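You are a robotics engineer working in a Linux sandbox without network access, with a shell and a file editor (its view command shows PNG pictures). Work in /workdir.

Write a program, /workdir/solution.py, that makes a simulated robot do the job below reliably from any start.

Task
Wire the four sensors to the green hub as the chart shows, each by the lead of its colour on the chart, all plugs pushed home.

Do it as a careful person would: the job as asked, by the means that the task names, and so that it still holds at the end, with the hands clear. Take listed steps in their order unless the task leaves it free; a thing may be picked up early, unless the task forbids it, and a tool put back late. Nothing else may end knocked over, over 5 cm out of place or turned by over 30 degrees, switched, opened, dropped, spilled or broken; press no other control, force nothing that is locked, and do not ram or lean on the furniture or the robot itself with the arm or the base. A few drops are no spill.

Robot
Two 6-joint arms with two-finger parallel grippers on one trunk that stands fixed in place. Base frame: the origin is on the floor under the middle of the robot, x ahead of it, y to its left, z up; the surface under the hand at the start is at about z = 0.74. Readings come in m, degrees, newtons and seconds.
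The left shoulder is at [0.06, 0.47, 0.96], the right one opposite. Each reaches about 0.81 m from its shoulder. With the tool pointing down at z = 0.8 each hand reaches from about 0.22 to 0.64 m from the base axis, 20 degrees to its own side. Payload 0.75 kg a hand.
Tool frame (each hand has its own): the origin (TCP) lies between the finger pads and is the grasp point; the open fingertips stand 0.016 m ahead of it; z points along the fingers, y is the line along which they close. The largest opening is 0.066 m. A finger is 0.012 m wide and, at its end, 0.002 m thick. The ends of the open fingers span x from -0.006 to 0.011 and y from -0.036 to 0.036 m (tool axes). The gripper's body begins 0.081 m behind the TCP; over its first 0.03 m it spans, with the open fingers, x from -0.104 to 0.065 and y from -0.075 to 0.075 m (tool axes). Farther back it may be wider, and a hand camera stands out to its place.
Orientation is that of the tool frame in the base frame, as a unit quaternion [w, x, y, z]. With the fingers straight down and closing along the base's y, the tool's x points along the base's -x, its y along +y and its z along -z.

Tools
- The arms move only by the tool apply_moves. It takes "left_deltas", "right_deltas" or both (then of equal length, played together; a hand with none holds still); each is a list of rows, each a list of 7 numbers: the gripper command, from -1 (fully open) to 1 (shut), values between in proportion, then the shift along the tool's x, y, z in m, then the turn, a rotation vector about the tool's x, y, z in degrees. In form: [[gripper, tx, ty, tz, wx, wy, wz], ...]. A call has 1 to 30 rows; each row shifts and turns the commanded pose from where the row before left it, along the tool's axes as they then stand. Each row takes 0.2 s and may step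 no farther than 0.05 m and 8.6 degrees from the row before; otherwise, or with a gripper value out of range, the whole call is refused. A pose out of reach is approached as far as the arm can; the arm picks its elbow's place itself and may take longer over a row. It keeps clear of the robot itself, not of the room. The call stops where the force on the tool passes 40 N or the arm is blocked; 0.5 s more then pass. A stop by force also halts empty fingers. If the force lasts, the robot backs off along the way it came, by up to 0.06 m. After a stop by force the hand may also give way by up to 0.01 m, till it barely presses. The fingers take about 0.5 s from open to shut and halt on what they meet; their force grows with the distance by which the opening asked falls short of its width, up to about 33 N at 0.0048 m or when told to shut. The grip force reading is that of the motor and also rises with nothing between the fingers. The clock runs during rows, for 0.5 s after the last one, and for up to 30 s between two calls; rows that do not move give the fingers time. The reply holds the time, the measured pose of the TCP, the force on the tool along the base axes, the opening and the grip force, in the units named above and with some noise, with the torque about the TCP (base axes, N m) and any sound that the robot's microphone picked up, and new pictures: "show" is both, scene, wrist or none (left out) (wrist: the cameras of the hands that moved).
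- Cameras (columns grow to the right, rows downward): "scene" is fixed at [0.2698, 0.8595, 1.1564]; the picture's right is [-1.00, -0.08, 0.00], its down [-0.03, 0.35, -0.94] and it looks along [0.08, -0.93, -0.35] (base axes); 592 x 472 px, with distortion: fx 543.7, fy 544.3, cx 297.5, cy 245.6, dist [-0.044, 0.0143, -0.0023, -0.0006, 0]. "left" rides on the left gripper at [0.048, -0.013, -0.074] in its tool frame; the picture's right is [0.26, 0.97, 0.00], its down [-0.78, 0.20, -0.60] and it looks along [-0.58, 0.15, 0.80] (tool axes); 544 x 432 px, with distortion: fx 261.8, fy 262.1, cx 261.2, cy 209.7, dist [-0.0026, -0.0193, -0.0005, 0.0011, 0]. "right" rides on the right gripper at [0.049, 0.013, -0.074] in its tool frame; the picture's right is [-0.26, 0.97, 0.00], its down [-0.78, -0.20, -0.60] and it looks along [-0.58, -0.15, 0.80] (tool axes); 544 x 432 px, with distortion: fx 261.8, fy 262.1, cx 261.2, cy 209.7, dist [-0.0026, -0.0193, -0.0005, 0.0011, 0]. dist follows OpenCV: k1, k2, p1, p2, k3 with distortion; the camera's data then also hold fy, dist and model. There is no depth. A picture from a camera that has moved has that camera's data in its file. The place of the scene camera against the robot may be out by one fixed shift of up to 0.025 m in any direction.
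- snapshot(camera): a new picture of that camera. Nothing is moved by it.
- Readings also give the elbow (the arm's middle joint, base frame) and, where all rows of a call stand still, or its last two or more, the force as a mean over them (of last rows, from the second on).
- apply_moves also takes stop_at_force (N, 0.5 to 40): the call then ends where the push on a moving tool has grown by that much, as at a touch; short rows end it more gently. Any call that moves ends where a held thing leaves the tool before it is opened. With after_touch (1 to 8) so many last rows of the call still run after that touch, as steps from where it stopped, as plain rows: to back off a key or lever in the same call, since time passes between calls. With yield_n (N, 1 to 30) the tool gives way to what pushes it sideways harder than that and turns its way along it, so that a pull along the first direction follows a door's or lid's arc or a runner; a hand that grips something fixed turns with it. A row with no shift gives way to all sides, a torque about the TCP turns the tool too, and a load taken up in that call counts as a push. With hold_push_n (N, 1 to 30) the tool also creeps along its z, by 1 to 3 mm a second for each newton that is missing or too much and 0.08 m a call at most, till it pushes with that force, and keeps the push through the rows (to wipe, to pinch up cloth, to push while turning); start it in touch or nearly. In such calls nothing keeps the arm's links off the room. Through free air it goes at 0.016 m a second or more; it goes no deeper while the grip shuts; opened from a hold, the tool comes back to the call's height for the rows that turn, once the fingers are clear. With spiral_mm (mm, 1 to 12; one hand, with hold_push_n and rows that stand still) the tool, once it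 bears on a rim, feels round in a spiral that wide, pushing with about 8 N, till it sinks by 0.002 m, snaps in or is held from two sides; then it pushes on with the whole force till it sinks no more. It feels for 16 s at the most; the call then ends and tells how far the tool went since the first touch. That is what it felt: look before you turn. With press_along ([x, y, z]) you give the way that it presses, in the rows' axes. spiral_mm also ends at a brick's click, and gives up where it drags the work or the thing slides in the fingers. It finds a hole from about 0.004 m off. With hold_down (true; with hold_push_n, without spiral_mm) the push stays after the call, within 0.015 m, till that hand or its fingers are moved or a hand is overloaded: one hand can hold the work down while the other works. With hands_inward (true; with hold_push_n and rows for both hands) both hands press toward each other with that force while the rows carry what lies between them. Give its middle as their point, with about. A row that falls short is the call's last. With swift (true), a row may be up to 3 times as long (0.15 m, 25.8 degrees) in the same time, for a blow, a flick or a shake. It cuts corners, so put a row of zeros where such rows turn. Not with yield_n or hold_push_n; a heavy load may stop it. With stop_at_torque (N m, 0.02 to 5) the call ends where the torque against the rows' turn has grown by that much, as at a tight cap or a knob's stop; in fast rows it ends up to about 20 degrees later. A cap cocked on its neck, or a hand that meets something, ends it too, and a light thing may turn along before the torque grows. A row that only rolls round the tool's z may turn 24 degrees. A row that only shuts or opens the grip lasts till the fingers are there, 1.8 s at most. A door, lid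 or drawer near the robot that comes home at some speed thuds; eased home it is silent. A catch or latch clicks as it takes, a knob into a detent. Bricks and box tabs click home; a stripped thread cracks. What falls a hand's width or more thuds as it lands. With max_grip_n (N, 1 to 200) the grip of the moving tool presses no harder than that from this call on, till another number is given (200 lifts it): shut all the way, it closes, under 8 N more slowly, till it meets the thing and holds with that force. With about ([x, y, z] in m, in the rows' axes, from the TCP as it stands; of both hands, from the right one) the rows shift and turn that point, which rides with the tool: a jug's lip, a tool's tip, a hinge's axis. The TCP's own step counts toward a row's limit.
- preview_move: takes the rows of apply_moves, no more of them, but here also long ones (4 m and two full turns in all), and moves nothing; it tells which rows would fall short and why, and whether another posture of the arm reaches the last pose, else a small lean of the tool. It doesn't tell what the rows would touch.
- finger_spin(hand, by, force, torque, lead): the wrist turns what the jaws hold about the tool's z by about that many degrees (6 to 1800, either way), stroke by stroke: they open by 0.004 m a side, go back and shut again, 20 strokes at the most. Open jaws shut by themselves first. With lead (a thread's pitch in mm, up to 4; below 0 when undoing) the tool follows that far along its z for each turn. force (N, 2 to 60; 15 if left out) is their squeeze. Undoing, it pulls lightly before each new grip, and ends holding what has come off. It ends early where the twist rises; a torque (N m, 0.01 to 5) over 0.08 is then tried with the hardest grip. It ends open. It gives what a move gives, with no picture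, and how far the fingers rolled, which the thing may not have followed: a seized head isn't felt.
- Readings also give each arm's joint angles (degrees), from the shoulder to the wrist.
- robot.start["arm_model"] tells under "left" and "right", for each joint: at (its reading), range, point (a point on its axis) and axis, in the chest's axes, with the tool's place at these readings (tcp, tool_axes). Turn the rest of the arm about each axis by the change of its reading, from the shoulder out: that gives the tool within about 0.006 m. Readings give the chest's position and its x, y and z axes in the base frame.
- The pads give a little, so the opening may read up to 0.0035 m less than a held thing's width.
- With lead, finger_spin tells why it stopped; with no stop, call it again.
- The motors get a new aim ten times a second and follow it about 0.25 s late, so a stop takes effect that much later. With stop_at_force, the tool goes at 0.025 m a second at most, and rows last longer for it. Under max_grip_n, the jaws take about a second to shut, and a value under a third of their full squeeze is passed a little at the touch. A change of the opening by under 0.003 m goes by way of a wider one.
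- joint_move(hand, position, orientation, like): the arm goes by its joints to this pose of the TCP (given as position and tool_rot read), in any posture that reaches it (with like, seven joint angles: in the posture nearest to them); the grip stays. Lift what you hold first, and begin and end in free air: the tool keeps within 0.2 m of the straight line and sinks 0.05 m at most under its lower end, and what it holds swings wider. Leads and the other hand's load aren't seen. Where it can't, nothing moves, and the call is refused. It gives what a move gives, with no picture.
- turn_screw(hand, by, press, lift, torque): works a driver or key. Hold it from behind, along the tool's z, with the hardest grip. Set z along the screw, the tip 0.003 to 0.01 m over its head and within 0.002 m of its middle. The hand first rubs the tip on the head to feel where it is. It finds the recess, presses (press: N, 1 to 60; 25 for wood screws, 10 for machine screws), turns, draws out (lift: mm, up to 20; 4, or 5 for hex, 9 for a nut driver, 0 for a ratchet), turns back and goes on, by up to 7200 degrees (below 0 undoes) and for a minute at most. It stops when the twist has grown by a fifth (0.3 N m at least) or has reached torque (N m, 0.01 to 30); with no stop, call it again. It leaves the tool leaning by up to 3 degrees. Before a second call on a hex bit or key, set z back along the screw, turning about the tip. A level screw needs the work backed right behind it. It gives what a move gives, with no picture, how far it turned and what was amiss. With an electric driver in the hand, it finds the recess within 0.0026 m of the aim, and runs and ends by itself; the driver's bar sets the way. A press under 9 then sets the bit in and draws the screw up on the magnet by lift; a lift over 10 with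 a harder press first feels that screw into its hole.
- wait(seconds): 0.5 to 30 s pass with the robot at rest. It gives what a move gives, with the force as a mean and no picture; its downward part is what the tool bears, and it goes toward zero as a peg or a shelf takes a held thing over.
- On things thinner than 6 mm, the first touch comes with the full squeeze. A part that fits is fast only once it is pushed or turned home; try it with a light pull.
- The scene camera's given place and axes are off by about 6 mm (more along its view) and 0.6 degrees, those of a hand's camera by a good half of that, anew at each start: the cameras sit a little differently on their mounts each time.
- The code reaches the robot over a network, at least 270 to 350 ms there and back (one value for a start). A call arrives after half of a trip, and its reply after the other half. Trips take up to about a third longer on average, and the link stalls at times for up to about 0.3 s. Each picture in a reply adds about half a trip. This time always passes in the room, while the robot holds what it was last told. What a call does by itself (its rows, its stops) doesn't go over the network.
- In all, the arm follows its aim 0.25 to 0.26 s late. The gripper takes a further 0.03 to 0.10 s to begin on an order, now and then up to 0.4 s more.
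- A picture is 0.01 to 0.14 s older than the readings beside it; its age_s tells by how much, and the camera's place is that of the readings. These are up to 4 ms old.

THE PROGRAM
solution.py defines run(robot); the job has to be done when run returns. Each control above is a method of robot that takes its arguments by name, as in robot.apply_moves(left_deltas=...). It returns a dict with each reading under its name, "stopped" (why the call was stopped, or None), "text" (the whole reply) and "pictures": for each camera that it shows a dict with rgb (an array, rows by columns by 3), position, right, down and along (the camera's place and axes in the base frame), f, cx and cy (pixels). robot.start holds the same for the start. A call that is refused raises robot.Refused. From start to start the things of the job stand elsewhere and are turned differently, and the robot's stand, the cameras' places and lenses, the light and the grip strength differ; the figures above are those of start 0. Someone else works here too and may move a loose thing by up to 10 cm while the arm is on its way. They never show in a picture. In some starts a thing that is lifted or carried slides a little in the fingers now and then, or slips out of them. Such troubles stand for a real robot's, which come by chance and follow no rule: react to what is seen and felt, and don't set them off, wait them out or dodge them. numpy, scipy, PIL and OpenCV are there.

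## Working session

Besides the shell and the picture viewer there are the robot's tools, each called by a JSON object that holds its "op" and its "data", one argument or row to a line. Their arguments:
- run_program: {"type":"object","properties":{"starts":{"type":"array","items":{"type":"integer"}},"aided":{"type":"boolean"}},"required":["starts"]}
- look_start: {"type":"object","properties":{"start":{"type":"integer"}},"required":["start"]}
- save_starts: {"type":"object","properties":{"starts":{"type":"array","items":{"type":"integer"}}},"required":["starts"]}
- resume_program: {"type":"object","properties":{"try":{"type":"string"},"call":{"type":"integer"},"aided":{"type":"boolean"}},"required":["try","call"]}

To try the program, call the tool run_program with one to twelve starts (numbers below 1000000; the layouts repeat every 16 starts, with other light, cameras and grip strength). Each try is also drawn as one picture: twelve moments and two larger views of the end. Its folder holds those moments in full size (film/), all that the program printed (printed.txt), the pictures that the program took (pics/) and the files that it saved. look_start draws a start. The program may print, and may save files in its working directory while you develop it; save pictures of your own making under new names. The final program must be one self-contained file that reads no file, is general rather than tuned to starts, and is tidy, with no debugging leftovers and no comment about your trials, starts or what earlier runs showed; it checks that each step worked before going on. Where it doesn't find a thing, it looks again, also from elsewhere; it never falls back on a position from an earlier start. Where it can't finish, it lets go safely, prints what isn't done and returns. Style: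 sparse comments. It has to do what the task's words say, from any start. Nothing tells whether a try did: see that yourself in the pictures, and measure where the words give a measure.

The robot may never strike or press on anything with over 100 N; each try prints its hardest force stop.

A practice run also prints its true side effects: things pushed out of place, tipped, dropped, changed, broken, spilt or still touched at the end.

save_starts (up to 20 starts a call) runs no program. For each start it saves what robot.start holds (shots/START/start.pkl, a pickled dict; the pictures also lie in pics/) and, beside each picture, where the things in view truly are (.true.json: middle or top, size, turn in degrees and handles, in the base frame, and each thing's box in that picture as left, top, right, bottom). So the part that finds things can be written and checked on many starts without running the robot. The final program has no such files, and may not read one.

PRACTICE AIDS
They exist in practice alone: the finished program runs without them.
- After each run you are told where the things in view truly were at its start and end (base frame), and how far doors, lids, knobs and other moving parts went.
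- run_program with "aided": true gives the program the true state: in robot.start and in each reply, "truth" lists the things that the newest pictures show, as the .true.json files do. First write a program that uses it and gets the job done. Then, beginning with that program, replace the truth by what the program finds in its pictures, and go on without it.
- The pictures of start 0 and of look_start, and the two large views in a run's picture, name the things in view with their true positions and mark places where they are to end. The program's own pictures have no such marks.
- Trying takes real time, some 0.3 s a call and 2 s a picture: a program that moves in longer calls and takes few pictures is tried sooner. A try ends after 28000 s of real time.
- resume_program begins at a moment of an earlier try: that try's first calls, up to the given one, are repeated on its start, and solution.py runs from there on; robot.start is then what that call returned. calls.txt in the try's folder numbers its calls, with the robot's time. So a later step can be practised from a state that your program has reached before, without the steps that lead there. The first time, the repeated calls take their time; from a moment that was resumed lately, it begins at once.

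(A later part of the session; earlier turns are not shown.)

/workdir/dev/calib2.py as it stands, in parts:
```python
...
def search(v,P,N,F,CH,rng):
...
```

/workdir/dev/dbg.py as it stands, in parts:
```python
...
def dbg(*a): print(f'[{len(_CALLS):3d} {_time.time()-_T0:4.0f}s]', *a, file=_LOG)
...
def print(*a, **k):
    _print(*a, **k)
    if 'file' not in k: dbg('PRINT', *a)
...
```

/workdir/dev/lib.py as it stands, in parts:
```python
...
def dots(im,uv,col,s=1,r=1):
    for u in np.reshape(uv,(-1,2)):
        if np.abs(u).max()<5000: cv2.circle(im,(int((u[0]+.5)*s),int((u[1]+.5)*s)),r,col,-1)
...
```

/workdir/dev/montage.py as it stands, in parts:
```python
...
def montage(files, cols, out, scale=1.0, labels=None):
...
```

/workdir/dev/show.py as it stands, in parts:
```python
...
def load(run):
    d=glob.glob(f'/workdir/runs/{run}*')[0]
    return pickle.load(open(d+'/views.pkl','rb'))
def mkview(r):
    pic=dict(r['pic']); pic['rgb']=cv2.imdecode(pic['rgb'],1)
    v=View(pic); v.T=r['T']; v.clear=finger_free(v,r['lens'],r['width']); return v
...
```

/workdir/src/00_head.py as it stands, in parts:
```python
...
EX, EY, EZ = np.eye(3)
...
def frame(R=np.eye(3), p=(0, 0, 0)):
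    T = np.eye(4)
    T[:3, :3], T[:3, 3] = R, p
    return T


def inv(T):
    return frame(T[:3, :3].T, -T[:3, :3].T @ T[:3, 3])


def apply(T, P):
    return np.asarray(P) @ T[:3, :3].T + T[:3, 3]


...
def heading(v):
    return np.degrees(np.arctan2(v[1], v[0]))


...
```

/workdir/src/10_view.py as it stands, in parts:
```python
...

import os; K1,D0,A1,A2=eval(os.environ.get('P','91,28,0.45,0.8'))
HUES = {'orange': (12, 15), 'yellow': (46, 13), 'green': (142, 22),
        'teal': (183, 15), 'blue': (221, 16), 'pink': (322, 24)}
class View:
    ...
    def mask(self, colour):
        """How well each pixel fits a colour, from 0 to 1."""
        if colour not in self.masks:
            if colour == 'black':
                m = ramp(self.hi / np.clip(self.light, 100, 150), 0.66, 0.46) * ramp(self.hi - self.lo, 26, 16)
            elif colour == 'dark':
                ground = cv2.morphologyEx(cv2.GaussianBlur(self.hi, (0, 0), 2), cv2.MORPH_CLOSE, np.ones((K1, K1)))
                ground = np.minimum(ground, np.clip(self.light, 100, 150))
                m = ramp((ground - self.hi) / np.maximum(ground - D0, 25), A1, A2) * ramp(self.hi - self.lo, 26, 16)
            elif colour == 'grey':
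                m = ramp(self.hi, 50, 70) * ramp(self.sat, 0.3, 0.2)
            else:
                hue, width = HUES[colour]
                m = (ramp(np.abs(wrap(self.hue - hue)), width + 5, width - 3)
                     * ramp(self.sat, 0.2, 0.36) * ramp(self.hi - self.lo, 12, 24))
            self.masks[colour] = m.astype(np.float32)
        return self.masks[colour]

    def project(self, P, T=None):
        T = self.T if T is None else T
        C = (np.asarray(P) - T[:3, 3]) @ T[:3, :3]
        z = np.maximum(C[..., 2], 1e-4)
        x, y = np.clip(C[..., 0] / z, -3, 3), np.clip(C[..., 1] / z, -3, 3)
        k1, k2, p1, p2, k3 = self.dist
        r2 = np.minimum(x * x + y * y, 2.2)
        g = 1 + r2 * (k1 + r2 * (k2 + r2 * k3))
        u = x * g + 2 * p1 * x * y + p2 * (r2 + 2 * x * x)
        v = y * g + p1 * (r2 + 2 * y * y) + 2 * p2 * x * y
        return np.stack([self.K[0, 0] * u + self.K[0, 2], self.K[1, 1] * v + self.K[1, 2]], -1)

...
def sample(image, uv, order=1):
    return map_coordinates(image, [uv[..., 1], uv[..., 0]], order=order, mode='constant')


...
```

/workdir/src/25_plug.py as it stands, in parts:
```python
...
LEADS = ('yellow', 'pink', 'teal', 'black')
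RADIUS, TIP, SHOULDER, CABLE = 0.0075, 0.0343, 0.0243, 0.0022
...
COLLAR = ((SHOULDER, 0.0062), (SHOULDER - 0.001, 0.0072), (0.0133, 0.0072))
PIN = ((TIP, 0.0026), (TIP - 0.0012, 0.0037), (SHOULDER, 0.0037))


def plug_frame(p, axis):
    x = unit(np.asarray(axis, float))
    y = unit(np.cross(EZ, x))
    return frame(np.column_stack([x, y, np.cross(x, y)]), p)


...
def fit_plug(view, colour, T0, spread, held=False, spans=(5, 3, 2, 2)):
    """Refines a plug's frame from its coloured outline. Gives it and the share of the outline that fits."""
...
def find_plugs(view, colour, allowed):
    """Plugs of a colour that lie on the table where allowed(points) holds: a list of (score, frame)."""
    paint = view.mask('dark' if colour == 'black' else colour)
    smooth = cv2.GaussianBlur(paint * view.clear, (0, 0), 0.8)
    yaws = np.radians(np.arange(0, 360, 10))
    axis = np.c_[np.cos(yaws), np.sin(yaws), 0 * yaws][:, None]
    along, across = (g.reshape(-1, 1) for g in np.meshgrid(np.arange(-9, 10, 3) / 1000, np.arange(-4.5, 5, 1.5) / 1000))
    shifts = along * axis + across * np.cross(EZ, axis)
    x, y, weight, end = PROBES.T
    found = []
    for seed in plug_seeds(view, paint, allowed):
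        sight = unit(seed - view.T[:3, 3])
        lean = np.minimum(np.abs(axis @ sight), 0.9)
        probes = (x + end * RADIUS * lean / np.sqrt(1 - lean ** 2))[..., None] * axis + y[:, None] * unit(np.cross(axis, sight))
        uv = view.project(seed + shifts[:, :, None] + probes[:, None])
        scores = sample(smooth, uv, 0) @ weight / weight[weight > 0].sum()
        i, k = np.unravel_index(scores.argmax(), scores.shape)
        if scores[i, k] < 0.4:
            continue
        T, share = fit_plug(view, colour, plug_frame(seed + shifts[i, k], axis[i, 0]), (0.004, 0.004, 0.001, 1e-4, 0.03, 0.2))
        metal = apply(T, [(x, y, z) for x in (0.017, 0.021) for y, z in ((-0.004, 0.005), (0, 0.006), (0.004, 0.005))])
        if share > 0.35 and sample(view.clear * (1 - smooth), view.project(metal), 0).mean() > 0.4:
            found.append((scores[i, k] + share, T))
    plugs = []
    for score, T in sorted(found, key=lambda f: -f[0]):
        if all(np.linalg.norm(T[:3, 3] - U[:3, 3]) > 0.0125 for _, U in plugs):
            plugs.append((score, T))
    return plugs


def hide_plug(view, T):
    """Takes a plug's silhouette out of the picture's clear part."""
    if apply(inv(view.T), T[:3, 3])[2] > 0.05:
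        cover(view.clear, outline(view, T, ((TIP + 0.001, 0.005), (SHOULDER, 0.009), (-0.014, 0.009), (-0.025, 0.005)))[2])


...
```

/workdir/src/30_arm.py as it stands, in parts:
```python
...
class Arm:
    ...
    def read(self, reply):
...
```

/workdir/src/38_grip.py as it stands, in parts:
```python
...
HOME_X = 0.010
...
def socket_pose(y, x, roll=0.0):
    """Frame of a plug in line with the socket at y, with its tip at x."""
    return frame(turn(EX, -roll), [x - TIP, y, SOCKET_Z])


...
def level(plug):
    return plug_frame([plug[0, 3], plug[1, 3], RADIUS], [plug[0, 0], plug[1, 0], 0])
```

```bash
cd /workdir && cat src/45_job.py
```

```text
# ---------------------------------------------------------------- the job

# Places to look from: x, y and z as in Hand.ahead, then yaw, pitch and roll.
SURVEY = ((-0.15, 0.06, 0.18, 0, 25, 0), (-0.09, 0.10, 0.10, 0, 22, 20), (-0.14, 0.06, 0.11, 25, 5, 0),
          (-0.13, 0.16, 0.11, -70, 15, 0), (-0.16, 0.32, 0.14, -85, 0, 0))
PLUG_WIDTHS, CABLE_WIDTHS = (0.011, 0.0158), (0.0022, 0.007)


class Job:
    def __init__(self, robot):
        self.robot = robot
        rail = rail_guess([View(pic) for pic in robot.start['pictures'].values()])
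        self.hands = [Hand(robot, side, rail) for side in ('left', 'right')]
        self.bench, self.chart = Bench(), Chart()
        self.planner = Planner(self.hands, self.bench)
        self.wanted, self.active, self.checked = None, None, set()

    # Looking

    def use(self, hand):
        if self.active is not hand:
            self.hands[hand is self.hands[0]].park()
            self.active = hand

    def look(self, hand, T):
        hand.travel(T, show='wrist')
        view = hand.see()
        self.bench.note(view)
        if not self.wanted:
            self.chart.note(view)
        return view

    def survey(self, hand, stray=0):
        """Looks the table over; with stray, from other places than before and only till every plug is found."""
        self.use(hand)
        hand.opening = OPEN
        for place in SURVEY:
            T = hand.ahead(*(place + stray * self.planner.dice.uniform(-1, 1, 6) * [0.04, 0.06, 0.01, 35, 12, 10]))
            if self.planner.strain(hand, [T], OPEN) < np.inf:
                self.look(hand, T)

    def read_chart(self):
        for side, pitch in ((0.04, 50), (0.15, 50), (-0.06, 42), (0.1, 34)):
            for hand in (self.active, self.hands[self.active is self.hands[0]]):
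                self.wanted = self.chart.wiring()
                T = pose([-0.13, side * hand.sign, 0.23], 0, pitch)
                if not self.wanted and hand.joints(T) is not None:
                    self.use(hand)
                    self.look(hand, T)
        self.wanted = self.chart.wiring()

    def find_again(self, plug, view):
        """The plug as the newest picture shows it."""
        fresh = [p for p in self.bench.loose[plug.colour] if p.view is view and p.distance(plug) < 0.03
                 and p.T[:3, 0] @ plug.T[:3, 0] > 0.7]
        if not fresh:
            self.bench.forget(plug)
            raise Trouble(f'the {plug.colour} plug is no longer where it was seen')
        return min(fresh, key=plug.distance)

    def refit(self, hand, view, colour, loose=False):
        """Measures where the plug sits in the fingers."""
        spread = (0.003, 0.001, 0.002, 1e-4, 0.1, 0.015) if loose else (0.002, 0.0007, 0.0008, 1e-4, 0.06, 0.012)
        T0 = hand.tool() @ hand.held
        fits = [fit_plug(view, colour, T0, s, held=True) for s in (spread, (0.002, 0.0007, 0.0004, 1e-4, 0.008, 0.012))]
        if max(share for _, share in fits) < 0.8:
            fits += [fit_plug(view, colour, T0 @ step([x, 0, 0, 0, a, 0]), spread, held=True)
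                     for x in (-0.008, -0.004, 0, 0.004, 0.008) for a in (-0.25, 0, 0.25)]
        merits = [share - 0.015 * max(np.degrees(abs(gap(T0, T)[4])) - 3, 0) for T, share in fits]
        merits[0] += 0.03
        T, share = fits[np.argmax(merits)]
        if share < 0.6 or not hand.spans(PLUG_WIDTHS):
            raise Trouble(f'the {colour} plug does not sit well in the fingers')
        hand.held = inv(hand.tool()) @ T

    # Handling

    def dive(self, hand, T):
        """Goes down to just above T with the fingers shut, so that no arched cable gets between them."""
        hand.grasp(0.002, hold=2)
        hand.go(shifted(T, z=0.021))
        hand.grasp(0.028, show='wrist')
        return hand.see()

    def pick(self, move):
        hand, colour = move.hand, move.plug.colour
        hand.opening = 0.04
        move.plug.fails += 1
        move.plug = self.find_again(move.plug, self.look(hand, shifted(move.grip.tool(level(move.plug.T)), z=0.065)))
        grip = self.planner.best_grip(hand, move.plug, move.grip.pitch, move.kind)[1]
        if grip is None:
            raise Trouble(f'the {colour} plug cannot be gripped where it lies now')
        T = grip.tool(level(move.plug.T))
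        view = self.dive(hand, T)
        for _ in range(3):
            self.bench.note(view, [colour])
            move.plug = self.find_again(move.plug, view)
            T, before = grip.tool(level(move.plug.T)), T
            if np.linalg.norm(T[:3, 3] - before[:3, 3]) < 0.006:
                break
            hand.go(shifted(T, z=0.021), show='wrist')
            view = hand.see()
        hand.opening = grip.opening
        hand.go(shifted(T, z=0.011))
        hand.go(T, free=False)
        hand.grasp(0)
        if not hand.spans(PLUG_WIDTHS):
            raise Trouble(f'the fingers did not close on the {colour} plug alone')
        along = (inv(hand.tool() @ grip.held) @ move.plug.T)[0, 3]
        hand.held = grip.held @ frame(p=[along, 0, 0])
        hand.go(shifted(hand.tool(), z=0.015), shifted(T, x=min(-0.055 - T[0, 3], 0), z=0.05), show='wrist')
        view = hand.see()
        if overlaid(view, colour, hand.tool() @ hand.held) > 0.06:
            move.plug.fails += 2
            hand.go(shifted(T, z=0.015))
            hand.go(T, free=False)
            hand.let_go()
            raise Trouble(f'a cable lies across the {colour} plug')
        self.bench.forget(move.plug, doubt=True)
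        self.refit(hand, view, colour, loose=True)

    def lay(self, move):
        """Puts the held plug down where it can be taken up again."""
        hand = move.hand
        spot = self.planner.best_spot(hand, move.plug, hand.held, move.y, self.planner.seats(move.y))[1]
        if spot is None:
            spot = level(hand.tool() @ hand.held)
            spot[0, 3] = min(spot[0, 3], -0.11)
        T = spot @ inv(hand.held)
        T = shifted(T, z=max(0.001 - gripper(T, hand.width)[:, 2].min(), 0.0005))
        hand.travel(shifted(T, z=0.015))
        hand.go(T, free=False)
        hand.let_go()

    def relay(self, move):
        self.pick(move)
        self.lay(move)
        self.step_back(move.hand)

    def tug(self, move):
        """Draws a plug out by its cable from under other things or from where no hand can take it."""
        hand, plug = move.hand, move.plug
        hand.opening = 0.04
        plug.tugs += 1
        self.look(hand, shifted(self.tug_pose(hand, plug)[0], z=0.075))
        plug = min(self.bench.loose[plug.colour], key=plug.distance, default=plug)
        T, pull = self.tug_pose(hand, plug)
        self.bench.note(self.dive(hand, T), [])
        aside = max(np.arange(-8, 9) / 1000, key=lambda y: self.bench.clutter(
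            apply(T, [(x, y + v, 0.016) for x in (-0.004, 0.004, 0.012) for v in (-0.002, 0, 0.002)]), plug.colour) - abs(y))
        T = T @ frame(p=[0, aside, 0])
        hand.opening = 0.024
        hand.go(shifted(T, z=0.011))
        hand.go(T, free=False)
        hand.grasp(0.001)
        if not hand.spans(CABLE_WIDTHS):
            raise Trouble(f'the fingers did not close on the {plug.colour} cable alone')
        self.bench.forget(plug, doubt=True)
        hand.go(shifted(T, z=0.005), shifted(T, *pull[:2], 0.005), shifted(T, *pull[:2], 0.002), free=False)
        hand.let_go(0.02)
        self.step_back(hand)

    def tug_pose(self, hand, plug):
        _, _, T, pull = self.planner.best_tug(plug, [hand])
        if T is None:
            raise Trouble(f'the {plug.colour} cable cannot be gripped')
        return T, pull

    def step_back(self, hand):
        hand.opening = 0.05
        self.look(hand, shifted(hand.tool(), z=max(0.09 - hand.tool()[2, 3], 0)))

    def connect(self, move):
        hand, colour, y = move.hand, move.plug.colour, move.y
        self.pick(move)
        self.planner.misses[y, hand, move.grip.pitch] += 1
        roll = self.planner.best_roll(hand, y, hand.held)[1]
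        if roll is None:
            raise Trouble(f'the {colour} plug cannot reach its socket as it is held')

        def aim(x):
            return socket_pose(y, x, roll) @ inv(hand.held)

        hand.travel(aim(-0.044), show='wrist')
        for _ in range(3):
            self.refit(hand, hand.see(), colour, loose=True)
            hand.go(aim(-0.033))
            hand.go(aim(-0.024), show='wrist')
            self.refit(hand, hand.see(), colour)
            if clearance(aim(HOME_X), hand.width, self.bench.seated) < 0.001:
                raise Trouble(f'the {colour} plug has slid too far in the fingers')
            if self.push(hand, colour, y, aim(-0.024), (-0.021, -0.018, -0.015, -0.012, -0.009, -0.0065, -0.004, -0.002)):
                self.bench.seated[y] = colour
                hand.let_go(0.024)
                return self.check(y)
            if not hand.spans(PLUG_WIDTHS):
                raise Trouble(f'the {colour} plug has slipped out of the fingers')
            hand.go(aim(-0.044), show='wrist')
        raise Trouble(f'the {colour} plug does not go into its socket')

    def push(self, hand, colour, y, T, stations=()):
        """Steers the pin to the socket and presses harder step by step till it snaps in. False if it doesn't."""
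        socket, trim = np.array([0, y, SOCKET_Z]), np.zeros(3)

        def tip():
            return apply(hand.tool() @ hand.held, TIP * EX) - socket

        def advance(x, force, **options):
            p = socket + x * EX + trim - T[:3, :3] @ apply(hand.held, TIP * EX)
            return hand.press(frame(T[:3, :3], p), force * EX, socket, **options)

        hand.brace(shifted(hand.tool(), x=0.02))
        for x in stations:
            looking = x in (-0.015, -0.004)
            if not advance(x, 0, hold=int(looking), show='wrist' if looking else 'none'):
                return False
            if looking:
                self.refit(hand, hand.see(), colour)
            trim -= 0.5 * (tip() - x * EX)
        if stations and np.hypot(*tip()[1:]) > 0.002:
            return False
        force, hand.heard = 1.0, ''
        while 'snap' not in hand.heard:
            depth = tip()[0]
            if force > 24 or (force > 8 and depth < 0.0025):
                return False
            if not advance(min(depth + 0.004, HOME_X + 0.001), force, hold=0) and 'snap' not in hand.heard:
                return False
            force += np.clip((37 - np.linalg.norm(hand.force)) / 2.5, 1, 3.5)
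        hand.press(hand.tool(), 2 * EX, socket, hold=0)
        return True

    # Checking

    def inspect(self, y, view):
        """How far the plug in the socket at y stands out from home; None if the picture shows none there."""
        fits = [fit_plug(view, self.wanted[y], socket_pose(y, HOME_X - out), (0.003, 0.0005, 0.0005, 1e-4, 0.02, 0.02))
                for out in (0, 0.005, 0.01)]
        T, share = max(fits, key=lambda f: f[1])
        return HOME_X - TIP - T[0, 3] if share > 0.45 else None

    def check(self, y):
        """Looks at the plug in the socket at y, from up to three places, and pushes it home if it stands out."""
        T, out = pose([-0.075, y, 0.09], 0, 18), None
        hand = self.active if self.planner.strain(self.active, [T], 0.05) < 1 else self.hands[y < 0]
        self.use(hand)
        hand.opening = 0.05
        for aside in (0, 0.025, -0.025):
            hand.travel(shifted(T, y=aside), show='wrist')
            view = hand.see()
            out = self.inspect(y, view) if view.anchored else None
            self.bench.note(view)
            if out is not None:
                break
        if out is None:
            del self.bench.seated[y]
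            raise Trouble(f'the {self.wanted[y]} plug is not in its socket')
        if out > 0.002:
            self.reseat(y, out)
        else:
            self.checked.add(y)

    def reseat(self, y, out):
        seats = self.planner.seats(y)
        if not seats:
            raise Trouble(f'the {self.wanted[y]} plug stands out of its socket and cannot be gripped')
        _, hand, pitch = seats[0]
        self.planner.misses[y, hand, pitch] += 1
        held, plug = Grip(pitch, 0).held, socket_pose(y, HOME_X - out)
        T = socket_pose(y, HOME_X - out, self.planner.best_roll(hand, y, held)[1]) @ inv(held)
        self.use(hand)
        hand.opening = 0.026
        hand.travel(T @ frame(p=[0, 0, -0.035]), show='wrist')
        hand.see()
        for back in (0.018, 0.008, 0):
            hand.go(T @ frame(p=[0, 0, -back]), free=back > 0)
        hand.grasp(0)
        hand.held = inv(hand.tool()) @ plug
        try:
            self.push(hand, self.wanted[y], y, hand.tool())
        finally:
            hand.let_go(0.024)

    # The whole

    def recover(self, move):
        """Gets the working hand empty and clear of the bench."""
        hand = self.active
        if move and hand.held is not None and hand.width > 0.008:
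            with self.guard():
                if apply(hand.tool() @ hand.held, TIP * EX)[0] > -0.01 and hand.tool()[2, 3] > 0.035:
                    hand.go(shifted(hand.tool(), x=-0.03), free=False)
                self.lay(move)
        with self.guard():
            if hand.held is not None or hand.tool()[2, 3] < 0.03:
                hand.let_go()
        with self.guard():
            self.step_back(hand)

    @contextmanager
    def guard(self, then=lambda: None):
        try:
            yield
        except (Trouble, self.robot.Refused) as trouble:
            print(trouble)
            then()

    def wire(self):
        searches = 0
        for _ in range(70):
            if len(self.checked) == len(self.wanted) or searches > 8:
                return
            move = self.planner.next_move(self.wanted, self.active)
            with self.guard(lambda: self.recover(move)):
                if move:
                    self.checked = set()
                    self.planner.doubts[move.plug.colour] += 1
                    self.use(move.hand)
                    getattr(self, move.kind)(move)
                    self.planner.doubts[move.plug.colour] -= move.kind == 'connect'
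                elif len(self.bench.seated) == len(self.wanted):
                    self.check(max(set(self.wanted) - self.checked, key=lambda y: y * self.active.sign))
                else:
                    searches += 1
                    self.survey(self.hands[searches % 2], stray=searches > 2)

    def run(self):
        for hand in self.hands:
            with self.guard():
                self.survey(hand)
        with self.guard():
            self.read_chart()
        if self.wanted:
            self.wire()
        for hand in sorted(self.hands, key=lambda h: h is not self.active):
            with self.guard():
                hand.park()
        self.report()

    def report(self):
        if not self.wanted:
            return print('Not done: the chart could not be read, so nothing was wired.')
        names = {**{y: f'hub port {n}' for n, y in PORTS.items()}, **{y: f'the {c} sensor' for c, y in SENSORS.items()}}
        for y, colour in self.wanted.items():
            if y not in self.bench.seated:
                print(f'Not done: the {colour} lead is not plugged into {names[y]}.')
            elif y not in self.checked and len(self.bench.seated) == len(self.wanted):
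                print(f'Not done: the {colour} plug in {names[y]} was not seen to be home.')
        if len(self.checked) == len(self.wanted):
            print('All eight plugs are home.')


def run(robot):
    Job(robot).run()
```

```bash
cd /workdir && cat dev/dbg.py dev/sum.sh dev/seg.sh dev/show.py dev/show2.py dev/build.sh dev/lib.py; cat dev/bench_det.py
```

```text
# ---- development hooks
import pickle as _pickle, time as _time, traceback as _tb
np.set_printoptions(precision=1, suppress=True, linewidth=190)
_LOG = open('dbg.txt', 'w', buffering=1); _VIEWS = []; _CALLS = []; _T0 = _time.time()
def dbg(*a): print(f'[{len(_CALLS):3d} {_time.time()-_T0:4.0f}s]', *a, file=_LOG)
class Recorder:
    def __init__(s, robot): s.robot, s.start, s.Refused = robot, robot.start, robot.Refused
    def __getattr__(s, name):
        f = getattr(s.robot, name)
        def call(**kw):
            r = f(**kw); _CALLS.append((name, kw, {k: v for k, v in r.items() if k != 'pictures'}))
            if r.get('heard') or r.get('stopped'): dbg('   !!', r.get('heard'), r.get('stopped'))
            return r
        return call
def _wrap(cls, name, before=None, after=None):
    f = getattr(cls, name)
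    def g(self, *a, **k):
        if before: before(self, *a, **k)
        r = f(self, *a, **k)
        if after: after(r, self, *a, **k)
        return r
    setattr(cls, name, g)
def _pp(T): return f'{T[:3,3]*1e3} h{heading(T[:,0]):.0f} el{np.degrees(T[2,0]):.0f}'
def _seen(v, h, *a, **k):
    pic = dict(h.reply['pictures'][h.side]); pic['rgb'] = cv2.imencode('.png', np.asarray(pic['rgb'], np.uint8))[1]
    v.no = len(_VIEWS)
    _VIEWS.append(dict(pic=pic, T=v.T, eye=h.eye, lens=h.lens, width=h.width, truth=h.reply.get('truth'), q=h.q, side=h.side, held=h.held, base=h.base, tool=h.tool(), call=len(_CALLS), edges=v.edges if v.anchored else None))
    dbg(f'   view {v.no} {h.side} edges', v.anchored and len(v.edges), 'corr', (v.T[:3,3] - (inv(h.local) @ v.T)[:3,3]) * 1e3)
_wrap(Hand, 'see', after=_seen)
def _went(r, h, *P, **k):
    T = P[-1]; dbg('   go', T[:3,3]*1e3, h.angles(T), 'err', (h.tool()[:3,3]-T[:3,3])*1e3, np.degrees(gap(T, h.tool())[3:]), 'F', h.force, 'w', round(h.width*1e3,1))
_wrap(Hand, 'go', after=_went)
def _pressed(r, h, T, F, pt, **k):
    dbg('   press', round(F[0],1), 'tip', (apply(h.tool() @ h.held, TIP*EX) - pt)*1e3, 'F', h.force)
_wrap(Hand, 'press', after=_pressed)
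def _noted(r, b, v, colours=LEADS):
    dbg('      plugs', '; '.join(f'{c[0]}{"*" if p.view is v else ""} {p.T[0,3]*1e3:.0f},{p.T[1,3]*1e3:.0f} h{heading(p.T[:,0]):.0f} t{p.trust:.1f}' for c in colours for p in b.loose[c]))
_wrap(Bench, 'note', after=_noted)
def _planned(m, j, *a):
    g = m and m.grip
    dbg('PLAN', m and f"{m.kind} {m.hand.side[0]} {m.plug.colour} {m.plug.T[0,3]*1e3:.0f},{m.plug.T[1,3]*1e3:.0f} h{heading(m.plug.T[:,0]):.0f} f{m.plug.fails} y{m.y*1e3:.0f}", f'p{g.pitch} r{g.roll} a{g.along*1e3:.0f} o{g.opening*1e3:.0f}' if g else '')
_wrap(Planner, 'next_move', after=_planned)
_wrap(Hand, 'grasp', after=lambda r, h, *a, **k: dbg('   grasp', a[0], 'w', round(h.width*1e3,1)))
def _refitted(r, j, h, v, colour, *a, **k):
    T = h.tool() @ h.held; _VIEWS[v.no]['fit'] = (colour, T)
    dbg('      held', h.held[:3,3]*1e3, f'pitch {np.degrees(np.arctan2(h.held[2,0], -h.held[0,0])):.1f}', 'tip', apply(T, TIP*EX)*1e3 - [0,0,SOCKET_Z*1e3], f'h{heading(T[:,0]):.1f} el{np.degrees(T[2,0]):.1f}')
_wrap(Job, 'refit', after=_refitted)
_wrap(Job, 'inspect', after=lambda r, j, y, v: dbg('   INSPECT', y, r and round(r*1e3,1)))
for _n in ('reseat', 'pick', 'lay', 'recover', 'survey', 'push', 'read_chart'):
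    _wrap(Job, _n, before=lambda *a, _n=_n, **k: dbg(' ' + _n))
_print = print
def print(*a, **k):
    _print(*a, **k)
    if 'file' not in k: dbg('PRINT', *a)
_run = run
def run(robot):
    try: _run(Recorder(robot))
    except Exception: dbg(_tb.format_exc()); raise
    finally:
        dbg('END'); _pickle.dump((_VIEWS, _CALLS), open('views.pkl', 'wb'))
#!/bin/bash
grep -E "PLAN|PRINT|!!|END|reseat|Error" /workdir/runs/$1/dbg.txt | grep -v "snap None" | sed -E 's/\[ *([0-9]+) +[0-9]+s\] */\1 /; s/PLAN //; s/PRINT the /  # /; s/ plug is no longer where it was seen/ GONE/; s/the fingers did not close on//' | cut -c1-${2:-90}
#!/bin/bash
# seg.sh RUN from to [pattern to drop]
awk -v a=$2 -v b=$3 '{s=$0; sub(/^\[ */,"",s); n=s+0; if (n>=a && n<=b) print}' /workdir/runs/$1/dbg.txt | grep -vE "${4:-plugs}" | sed -E 's/\[ *([0-9]+) +[0-9]+s\] */\1 /; s/  +/ /g; s/\[ /[/g' | cut -c1-${5:-150}
"""show.py RUN view numbers... : montage of logged views"""
exec(open('/workdir/dev/lib.py').read())
def load(run):
    d=glob.glob(f'/workdir/runs/{run}*')[0]
    return pickle.load(open(d+'/views.pkl','rb'))
def mkview(r):
    pic=dict(r['pic']); pic['rgb']=cv2.imdecode(pic['rgb'],1)
    v=View(pic); v.T=r['T']; v.clear=finger_free(v,r['lens'],r['width']); return v
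def origin(V):
    P=np.array([t['centre'] for r in V for t in r['truth'] or [] if t['name'].endswith(' plug') and abs(t['centre'][2]-0.782)<0.0015])
    x0=np.median(P[:,0]); P=P[abs(P[:,0]-x0)<0.002]; ys=np.array([*PORTS.values(),*SENSORS.values()])
    g=-V[-1]['base'][1,3]+np.arange(-0.02,0.02,0.0005)
    y0=g[np.argmin([np.abs(P[:,1,None]-y-ys).min(1).mean() for y in g])]
    return np.array([x0+0.0185,y0,TABLE_Z])
if __name__=='__main__':
    V,C=load(sys.argv[1]); ims=[]; nos=[int(a) for a in sys.argv[2:]]
    for k in nos:
        r=V[k]; v=mkview(r); im=cv2.imdecode(r['pic']['rgb'],1)[:,:,::-1].copy()
        if r['edges'] is not None: dots(im,v.project(EDGE_P[r['edges']]),(0,0,255),r=0)
        if 'fit' in r:
            for part in (BODY,RELIEF,PIN): dots(im,v.project(apply(r['fit'][1],outline(v,r['fit'][1],part)[0])),(0,255,0),r=0)
        ims.append(im)
    montage(ims,min(3,len(ims)),'/workdir/out/a.png',1.0,[str(k) for k in nos])
"""show2.py RUN:view,view RUN:view ..."""
exec(open('/workdir/dev/show.py').read().split("if __name__")[0])
ims=[];names=[]
for a in sys.argv[1:]:
    run,ks=a.split(':'); V,C=load(run)
    for k in ks.split(','):
        r=V[int(k)]; v=mkview(r); im=cv2.imdecode(r['pic']['rgb'],1)[:,:,::-1].copy()
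        if 'fit' in r:
            for part in (BODY,RELIEF,PIN): dots(im,v.project(apply(r['fit'][1],outline(v,r['fit'][1],part)[0])),(0,255,0),r=0)
        ims.append(im); names.append(k)
montage(ims,min(3,len(ims)),'/workdir/out/a.png',0.9 if len(ims)>3 else 1,names)
#!/bin/bash
cd /workdir; cat src/*.py "$@" > solution.py
import glob, pickle, sys, json, time, os
sys.path.insert(0,'/workdir/dev')
from montage import montage
for _f in sorted(glob.glob('/workdir/src/*.py')):
    exec(compile(open(_f).read(),_f,'exec'))
def bgr(v): return np.clip(v.rgb[:,:,::-1],0,255).astype(np.uint8).copy()
def dots(im,uv,col,s=1,r=1):
    for u in np.reshape(uv,(-1,2)):
        if np.abs(u).max()<5000: cv2.circle(im,(int((u[0]+.5)*s),int((u[1]+.5)*s)),r,col,-1)
def up(im): return im[::-1,::-1].copy()
"""detection benchmark on recorded views; args: colours"""
exec(open('/workdir/dev/show.py').read().split("if __name__")[0])
from multiprocessing import Pool
cols=sys.argv[1].split(','); runs=sys.argv[2:] or ['010_start3','010_start11','010_start15','013_start17','013_start19','013_start27','013_start31']
def one(run):
    V,C=load(run); out=[]; o=origin(V)
    for k,r in enumerate(V):
        if r['held'] is not None or not r['truth'] or k<2: continue
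        v=mkview(r)
        plugs=[(t['name'].split()[0],np.array(t['centre'])-o) for t in r['truth'] if t['name'].endswith(' plug')]
        for c,p in plugs:
            if p[2]>0.03 and p[0]>-0.04:
                ys=np.array([*PORTS.values(),*SENSORS.values()]); hide_plug(v,socket_pose(ys[np.abs(ys-p[1]).argmin()],HOME_X))
        def plain(P,reach):
            d=apply(inv(v.T),P)[...,2]; return (d>0.04)&(d<reach)&(sample(v.clear,v.project(P),0)>0)
        allowed=lambda P:(P[:,0]>-0.38)&(P[:,0]<-0.008)&(np.abs(P[:,1])<0.5)&plain(P,0.4)
        for c in cols:
            F=[(s,T) for s,T in find_plugs(v,c,allowed) if s>1.2]; used=set()
            for cc,p in plugs:
                if cc!=c or p[2]>0.025: continue
                d=[np.linalg.norm(T[:2,3]-p[:2]) for s,T in F]; i=int(np.argmin(d)) if d and min(d)<0.016 else None
                if i is not None: used.add(i)
                p=np.r_[p[:2],RADIUS]
                vis=plain(p+np.array([(0,0,0),(.012,0,0),(-.012,0,0),(0,.012,0),(0,-.012,0)]),0.25).all()
                if vis or i is not None: out.append((run,k,c,'hit' if i is not None and F[i][0]>1.35 else 'miss' if vis else 'weak',F[i][0] if i is not None else 0,v.project(p)))
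            out+=[(run,k,c,'false',s,v.project(T[:3,3])) for i,(s,T) in enumerate(F) if i not in used and s>1.35]
    return out
if __name__=='__main__':
    with Pool(2) as P: R=sum(P.map(one,runs),[])
    for c in cols: print(c,Counter(r[3] for r in R if r[2]==c))
    ims=[];names=[];memo={}
    bad=[r for r in R if r[3]=='miss'][::max(1,sum(r[3]=='miss' for r in R)//30)][:36]+[r for r in R if r[3]=='false'][:12]
    for run,k,c,kind,s,uv in bad:
        if run not in memo: memo={run:load(run)[0]}
        im=cv2.imdecode(memo[run][k]['pic']['rgb'],1)[:,:,::-1].copy()
        ims.append(cv2.getRectSubPix(im,(130,130),tuple(map(float,uv)))); names.append(f'{run[9:]}.{k}{kind[0]}{s:.1f}')
    montage(ims,12,'/workdir/out/a.png',1,names)
```

```bash
cd /workdir && for s in 19 27 31; do echo == $s; dev/sum.sh 013_start$s 100; done; ls runs/013_start19 runs/013_start19/film
```

```text
== 19
14 connect r black -159,36 h108 f0 y-255 p18 r0 a0 o28
18   # black GONE
19 connect r black -159,37 h108 f0 y-255 p18 r0 a0 o28
23   # black GONE
24 connect r black -159,37 h108 f0 y-255 p18 r0 a0 o28
28   # black GONE
29 connect r black -159,37 h108 f0 y-255 p18 r0 a0 o28
33   # black GONE
34 connect r black -159,37 h108 f0 y-255 p18 r0 a0 o28
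38   # black GONE
39 connect l pink -105,206 h-91 f0 y255 p18 r0 a0 o28
69 connect r black -159,36 h108 f0 y-255 p18 r0 a0 o28
74   # black GONE
75 connect r black -159,37 h108 f0 y-255 p10 r0 a0 o28
102 connect r teal -81,-54 h89 f0 y155 p26 r0 a0 o28
132 relay l yellow -93,95 h-121 f0 y-155 p10 r0 a0 o28
145 tug l yellow -27,45 h-58 f0 y-155 
156 connect r yellow -77,76 h-62 f0 y-155 p10 r-10 a0 o28
185 connect r yellow -99,17 h-59 f0 y63 p26 r0 a0 o28
212 connect r teal -38,-39 h-30 f0 y-63 p18 r0 a-4 o28
239 connect l pink -149,151 h-60 f0 y21 p18 r0 a0 o24
268 None 
275 None 
283 None 
291 None 
298 None 
305 None 
313 None 
320 None 
327 None 
339 PRINT Not done: the black lead is not plugged into hub port 3.
339 END
== 27
15 connect r black -112,-52 h115 f0 y-255 p18 r0 a0 o28
42 connect l pink -224,74 h-116 f0 y255 p18 r0 a0 o28
70 relay l yellow -83,128 h-85 f0 y-155 p10 r0 a0 o28
83 connect r yellow -119,76 h-57 f0 y-155 p10 r0 a0 o28
113 connect r teal -119,-137 h80 f0 y155 p26 r0 a0 o28
122 !! None stopped in row 9 (right hand): the force on the tool passed its limit at 40 N (the readi
122   # right hand was stopped: stopped in row 9 (right hand): the force on the tool passed its limi
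127 connect l teal -103,135 h63 f0 y155 p18 r10 a-4 o28
157 connect r black -84,-67 h111 f0 y-21 p18 r0 a0 o28
160   # black GONE
161 connect r pink -189,78 h-103 f0 y21 p18 r0 a0 o28
163   # pink GONE
164 connect r pink -197,-80 h-99 f0 y21 p18 r0 a0 o28
165   # pink GONE
166 connect r black -40,-53 h115 f0 y-21 p2 r26 a0 o20
174   # fingers did not close on the black plug alone
177 relay l yellow -96,289 h78 f0 y63 p-12 r0 a8 o20
194 connect r teal -53,-184 h-28 f0 y-63 p10 r-18 a0 o24
200   # teal GONE
201 tug r black -24,-51 h107 f0 y-21 
212 connect r teal -152,-204 h-82 f0 y-63 p18 r0 a4 o28
239 None 
244 connect r pink -135,57 h-95 f0 y21 p18 r0 a8 o28
273 None 
280 connect r yellow -181,146 h22 f0 y63 p26 r0 a-4 o28
295 PRINT a cable lies across the yellow plug
296 connect r yellow -183,154 h21 f3 y63 p26 r0 a8 o28
297   # yellow GONE
298 None 
303 connect r black -37,-86 h85 f0 y-21 p10 r18 a-4 o20
315 PRINT a cable lies across the black plug
316 tug r black -28,-90 h85 f3 y-21 
317   # black cable cannot be gripped
318 relay r black -28,-90 h85 f3 y-21 p10 r26 a-4 o24
325   # fingers did not close on the black plug alone
328 tug r black -22,-91 h84 f4 y-21 
329   # black cable cannot be gripped
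330 None 
336 connect r yellow -188,156 h30 f0 y63 p18 r0 a-4 o28
351 PRINT a cable lies across the yellow plug
352 connect r yellow -186,175 h23 f0 y63 p18 r0 a0 o28
380 None 
385 tug r black -22,-91 h84 f4 y-21 
386   # black cable cannot be gripped
387 None 
393 None 
401 tug r black -22,-91 h84 f4 y-21 
402   # black cable cannot be gripped
403 None 
409 None 
420 PRINT Not done: the black lead is not plugged into hub port 3.
420 END
== 31
15 connect r black -180,-96 h72 f0 y-255 p18 r0 a0 o28
42 connect l pink -189,64 h-106 f0 y255 p18 r10 a0 o20
71 relay r teal -109,-58 h121 f0 y155 p10 r0 a0 o28
86 connect l teal -142,18 h40 f0 y155 p18 r0 a0 o28
114 relay l yellow -70,91 h-54 f0 y-155 p2 r0 a0 o20
127 connect r yellow -142,35 h-36 f0 y-155 p18 r-10 a-4 o28
136   # fingers did not close on the yellow plug alone
139 connect r yellow -98,64 h-38 f0 y-155 p10 r-18 a0 o28
166 connect l pink -182,100 h-71 f0 y21 p18 r0 a0 o28
169   # pink GONE
170 connect l pink -99,-66 h-29 f0 y21 p26 r0 a0 o28
197 tug r yellow -40,-69 h3 f0 y63 
207   # fingers did not close on the yellow cable alone
210 connect r teal -38,-91 h-37 f0 y-63 p26 r-10 a8 o20
218   # teal plug does not sit well in the fingers
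221 tug r yellow -39,-98 h-31 f0 y63 
232 relay r yellow -34,-70 h-6 f0 y63 p26 r0 a0 o24
233   # yellow GONE
234 connect r teal -56,-106 h-45 f0 y-63 p26 r0 a4 o28
235   # teal GONE
236 connect r black -203,-3 h93 f0 y-21 p26 r0 a0 o28
240   # black GONE
241 None 
246 connect r black -203,-6 h93 f0 y-21 p26 r0 a0 o28
273 tug l yellow -86,-101 h-47 f0 y63 
282   # fingers did not close on the yellow cable alone
285 tug r yellow -86,-102 h-49 f0 y63 
298 connect r teal -104,-108 h-73 f0 y-63 p26 r0 a8 o20
299   # teal GONE
300 connect r teal -140,-102 h-60 f0 y-63 p26 r-10 a8 o28
327 tug r yellow -147,-66 h-54 f0 y63 
339 connect l yellow -212,-65 h-97 f0 y63 p18 r0 a0 o28
369 None 
370 None 
371 None 
372 None 
373 None 
376 None 
377 None 
381 PRINT All eight plugs are home.
381 END
runs/013_start19:
calls.txt
dbg.txt
film
film.png
pics
printed.txt
solution.py
views.pkl

runs/013_start19/film:
00_0s.png
01_46s.png
02_72s.png
03_129s.png
04_164s.png
05_242s.png
06_313s.png
07_440s.png
08_545s.png
09_756s.png
10_893s.png
11_1029s.png
```

View /workdir/runs/013_start19/film.png

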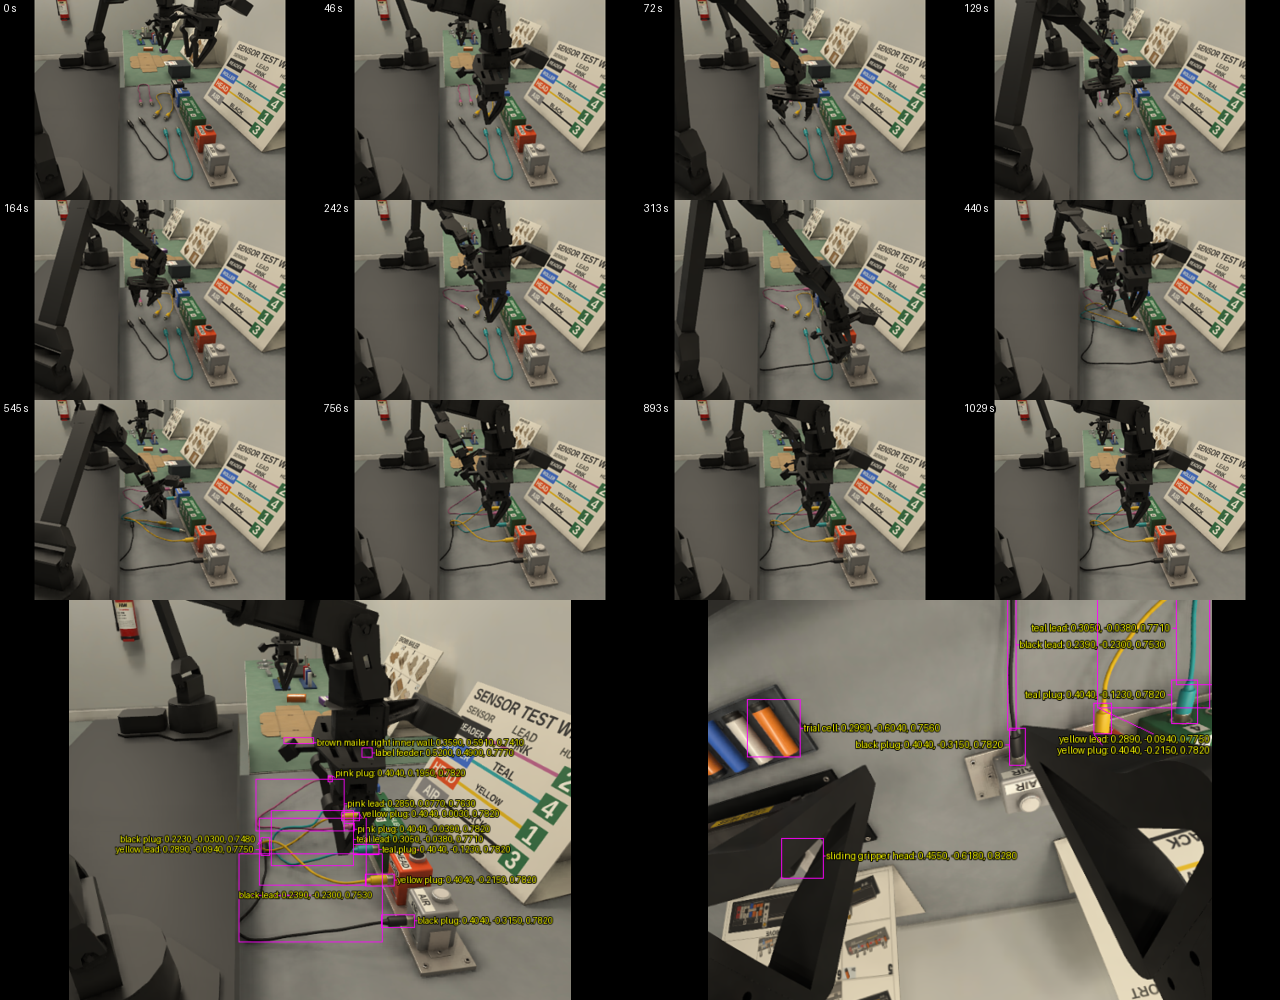

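```bash
cd /workdir && rm -rf src_v2 && cp -r src src_v2 && python - <<'E'
import re
p='src/10_view.py'; s=open(p).read()
s=s.replace("import os; K1,D0,A1,A2=eval(os.environ.get('P','91,28,0.45,0.8'))\n","")
s=s.replace("np.ones((K1, K1))","np.ones((91, 91))").replace("ground - D0, 25), A1, A2)","ground - 28, 25), 0.45, 0.8)")
s=s.replace('''    def project(self, P, T=None):''','''    def lead(self, colour):
        """Like mask, but black counts only where it is darker than the ground round it."""
        return self.mask('dark' if colour == 'black' else colour)

    def project(self, P, T=None):''')
open(p,'w').write(s)
p='src/25_plug.py'; s=open(p).read()
s=s.replace("paint = view.mask('dark' if colour == 'black' else colour)","paint = view.lead(colour)")
s=s.replace("plug_frame(seed + shifts[i, k], axis[i, 0]), (0.004, 0.004, 0.001, 1e-4, 0.03, 0.2))","plug_frame(seed + shifts[i, k], axis[i, 0]), LYING)")
s=s.replace("PIN = ((TIP, 0.0026), (TIP - 0.0012, 0.0037), (SHOULDER, 0.0037))\n","PIN = ((TIP, 0.0026), (TIP - 0.0012, 0.0037), (SHOULDER, 0.0037))\n# How far a fit may shift and turn a plug that lies on the table.\nLYING = (0.004, 0.004, 0.001, 1e-4, 0.03, 0.2)\n")
open(p,'w').write(s)
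E
cat > src/39_bench.py <<'E'


# ---------------------------------------------------------------- what lies on the bench

class Plug:
    """A loose plug; a hidden one stands for the place where its cable goes out of sight."""

    def __init__(self, colour, T, score, view, hidden=False):
        self.colour, self.T, self.view, self.hidden, self.fails = colour, T, view, hidden, 0
        self.range = np.linalg.norm(T[:3, 3] - view.T[:3, 3])
        self.trust = score - self.range

    def distance(self, other):
        return np.linalg.norm(self.T[:2, 3] - other.T[:2, 3])


class Bench:
    """What the cameras have shown of the loose plugs and of the cables round them."""

    CELL, CORNER, SHAPE = 0.002, np.array([-0.40, -0.46]), (200, 460)
    STRIDE, BENDS = 0.004, np.radians([0, -3, 3, -8, 8, -15, 15])

    def __init__(self):
        self.loose = {colour: [] for colour in LEADS}
        self.seated = {}
        rows, cols = np.indices(self.SHAPE)
        self.cells = np.dstack([self.CORNER[0] + rows * self.CELL, self.CORNER[1] + cols * self.CELL,
                                np.full(self.SHAPE, 0.003)])
        self.maps = {colour: np.zeros(self.SHAPE, np.float32) for colour in LEADS}

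    def anchors(self, colour):
        return [y for y, lead in self.seated.items() if lead == colour]

    def missing(self, colour):
        return 2 - len(self.anchors(colour))

    def plugs(self):
        return [p for colour in LEADS for p in self.loose[colour][:self.missing(colour)]]

    def lost(self):
        return [colour for colour in LEADS if self.missing(colour) and not self.loose[colour]]

    def note(self, view, colours=LEADS):
        """Takes in a picture: the plugs in it, and the absence of those that it should show."""
        for y in self.seated:
            hide_plug(view, socket_pose(y, HOME_X))

        def plain(P, reach):
            depth = apply(inv(view.T), P)[..., 2]
            return (depth > 0.04) & (depth < reach) & (sample(view.clear, view.project(P), 0) > 0)

        def allowed(P):
            return (P[:, 0] > -0.38) & (P[:, 0] < -0.008) & (np.abs(P[:, 1]) < 0.5) & plain(P, 0.4)

        for colour in filter(self.missing, colours):
            found = [Plug(colour, T, score, view) for score, T in find_plugs(view, colour, allowed) if score > 1.35]
            kept = []
            for old in (p for p in self.loose[colour] if not (p.hidden and found)):
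                shown = plain(apply(old.T, np.outer([0, -0.03, 0.03], EX)), 0.28)
                twin = min((p for p in found if old.distance(p) < 0.016), key=old.distance, default=None)
                if twin is None and shown[0] and not old.hidden:
                    T, share = fit_plug(view, colour, old.T, LYING, spans=(8, 5, 3, 2))
                    if share > 0.55 and all(np.linalg.norm(T[:3, 3] - p.T[:3, 3]) > 0.016 for p in found):
                        found.append(twin := Plug(colour, T, 0.8 + share, view))
                if twin:
                    twin.fails = old.fails
                    if old.trust > twin.trust and twin.range > 0.22:
                        twin.T, twin.trust = old.T, old.trust
                    continue
                old.trust -= 0.45 * (shown.all() and not old.hidden)
                if old.trust > 0.7:
                    kept.append(old)
            self.loose[colour] = sorted(found + kept, key=lambda p: -p.trust)[:self.missing(colour) + 1]
        shown = plain(self.cells, 0.25)
        uv = view.project(self.cells[shown])
        for colour in LEADS:
            self.maps[colour][shown] = sample(view.lead(colour), uv)

    def forget(self, plug):
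        self.loose[plug.colour] = [p for p in self.loose[plug.colour] if p.distance(plug) > 0.01]

    def stir(self, colour):
        """Drops all that is known of a lead that is being moved."""
        self.loose[colour] = []
        self.maps[colour][:] = 0

    def paint(self, P, colours=LEADS):
        """How far the table at each of these points is covered by leads of these colours."""
        uv = (P[..., 1::-1] - self.CORNER[::-1]) / self.CELL
        return np.max([sample(self.maps[colour], uv) for colour in colours], 0)

    def crowding(self, P, but=None):
        """Least distance from these points to the surface of another loose plug."""
        gaps = [1.0]
        for other in self.plugs():
            if other is not but:
                Q = apply(inv(other.T), P)
                gaps.append(np.hypot(Q[:, 0] - np.clip(Q[:, 0], -0.012, 0.026), np.hypot(Q[:, 1], Q[:, 2])).min() - RADIUS)
        return min(gaps)

    def follow(self, colour, starts, length):
        """The likeliest run of a cable on from any of the starts, as rows of x, y and heading in radians."""
        paths = np.array(starts)[:, None]
        scores, best = np.zeros(len(paths)), (0, paths[0])
        for _ in range(int(length / self.STRIDE)):
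            a = paths[:, -1, 2:] + self.BENDS
            way = np.dstack([np.cos(a), np.sin(a)])
            P, aside = paths[:, -1:, :2] + self.STRIDE * way, way[..., ::-1] * [1, -1]
            core, flanks = (self.paint(np.array([P + d * aside, P - d * aside]), [colour]).mean(0) for d in (0.001, 0.006))
            gain = core - 0.5 * flanks - 0.3 * (1 - self.paint(P)) - 0.05 - 4 * self.BENDS ** 2
            scores, ends = (scores[:, None] + gain).ravel(), np.dstack([P, a]).reshape(-1, 3)
            order = np.argsort(-scores)
            keep = order[np.sort(np.unique(np.round(ends[order] / [0.002, 0.002, 0.1]), axis=0, return_index=True)[1])[:300]]
            paths, scores = np.concatenate([paths[keep // len(self.BENDS)], ends[keep, None]], 1), scores[keep]
            best = max(best, (scores[0], paths[0]), key=lambda b: b[0])
            if scores[0] < best[0] - 4:
                break
        return best[1]

    def trace(self, plug):
        """Places where the cable behind a plug shows: the length to there and a frame with x toward the plug."""
        back = np.radians(heading(-plug.T[:, 0]))
        starts = [(*apply(level(plug.T), (-0.018, y, 0))[:2], back + a) for y in np.arange(-4, 5, 2) / 1000 for a in (0, -0.2, 0.2)]
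        path, places = self.follow(plug.colour, starts, 0.19), []
        for i in range(3, len(path) - 2, 3):
            T = plug_frame([*path[i, :2], CABLE], np.r_[path[i - 2, :2] - path[i + 2, :2], 0])
            if self.paint(path[i - 2:i + 3], [plug.colour]).mean() > 0.5:
                places.append((0.018 + i * self.STRIDE, T))
        return places

    def cable_end(self, colour):
        """A plug's frame at the far end of what shows of the cable from a seated plug; None if little shows."""
        starts = [(x, y + aside, np.pi + a) for y in self.anchors(colour) for x in (-0.08, -0.11, -0.14)
                  for aside in np.arange(-0.05, 0.051, 0.003) for a in np.linspace(-0.9, 0.9, 7)]
        path = self.follow(colour, starts, 0.38) if starts else ()
        if len(path) < 15:
            return None
        return plug_frame([*path[-1, :2], RADIUS], np.r_[path[-1, :2] - path[-5, :2], 0]) @ frame(p=[0.018, 0, 0])
E
cat > dev/replay.py <<'E'
"""replay.py RUN call[,call] : bench maps, traces and cable ends at these calls"""
exec(open('/workdir/dev/show.py').read().split("if __name__")[0])
import re
def seats(run):
    out=[];last=None
    for l in open(glob.glob(f'/workdir/runs/{run}*')[0]+'/dbg.txt'):
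        m=re.search(r'PLAN connect . (\w+) .* y(-?\d+)',l)
        if m: last=(int(m[2])/1000,m[1])
        if 'snap' in l and last: out.append((int(l[1:].split()[0]),*last))
    return out
COL={'yellow':(0,220,255),'pink':(200,80,255),'teal':(200,200,0),'black':(255,255,255)}
def draw(b,S=2):
    im=np.zeros((*b.SHAPE,3),np.float32)+40
    for c in LEADS: m=b.maps[c][...,None]; im=im*(1-m)+m*np.array(COL[c])*0.75
    im=cv2.resize(im.astype(np.uint8),None,fx=S,fy=S,interpolation=cv2.INTER_NEAREST)
    px=lambda P:((np.asarray(P)[...,1::-1]-b.CORNER[::-1])/b.CELL+.5)*S
    for p in b.plugs():
        a,t=px(apply(p.T,[(-0.013,0,0),(TIP,0,0)])).astype(int); cv2.arrowedLine(im,tuple(map(int,a)),tuple(map(int,t)),(0,0,255),1,tipLength=0.3)
        for s,T in b.trace(p): dots(im,px(T[:3,3]),(0,255,0),r=1)
    for c in LEADS:
        if b.missing(c)==1 and (T:=b.cable_end(c)) is not None: cv2.circle(im,tuple(map(int,px(T[:3,3]))),7,COL[c],1)
    return im[::-1,::-1][:300,110:-110].copy()
def replay(run,calls,back=14):
    V,C=load(run); S=seats(run)
    for call in calls:
        b=Bench(); ks=[k for k,r in enumerate(V) if r['call']<=call and r['held'] is None][-back:]
        for k in ks:
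            r=V[k]
            for n,y,c in S:
                if n<=r['call'] and y not in b.seated: b.seated[y]=c; b.stir(c)
            b.note(mkview(r))
        yield call,b,V[ks[-1]]
if __name__=='__main__':
    ims=[];names=[]
    for a in sys.argv[1:]:
        run,calls=a.split(':')
        for call,b,r in replay(run,map(int,calls.split(','))):
            t=time.time(); ims.append(draw(b)); names.append(f'{run} {call}'); print(run,call,round(time.time()-t,2),b.lost())
    montage(ims,2,'/workdir/out/a.png',1.0,names)
E
python dev/replay.py 013_start27:201,316,385 013_start19:185,290 013_start31:197
```

```text
013_start27 201 0.88 ['pink']
013_start27 316 0.47 []
013_start27 385 0.27 []
013_start19 185 0.47 ['yellow']
013_start19 290 0.21 ['black']
013_start31 197 0.62 ['black']
```

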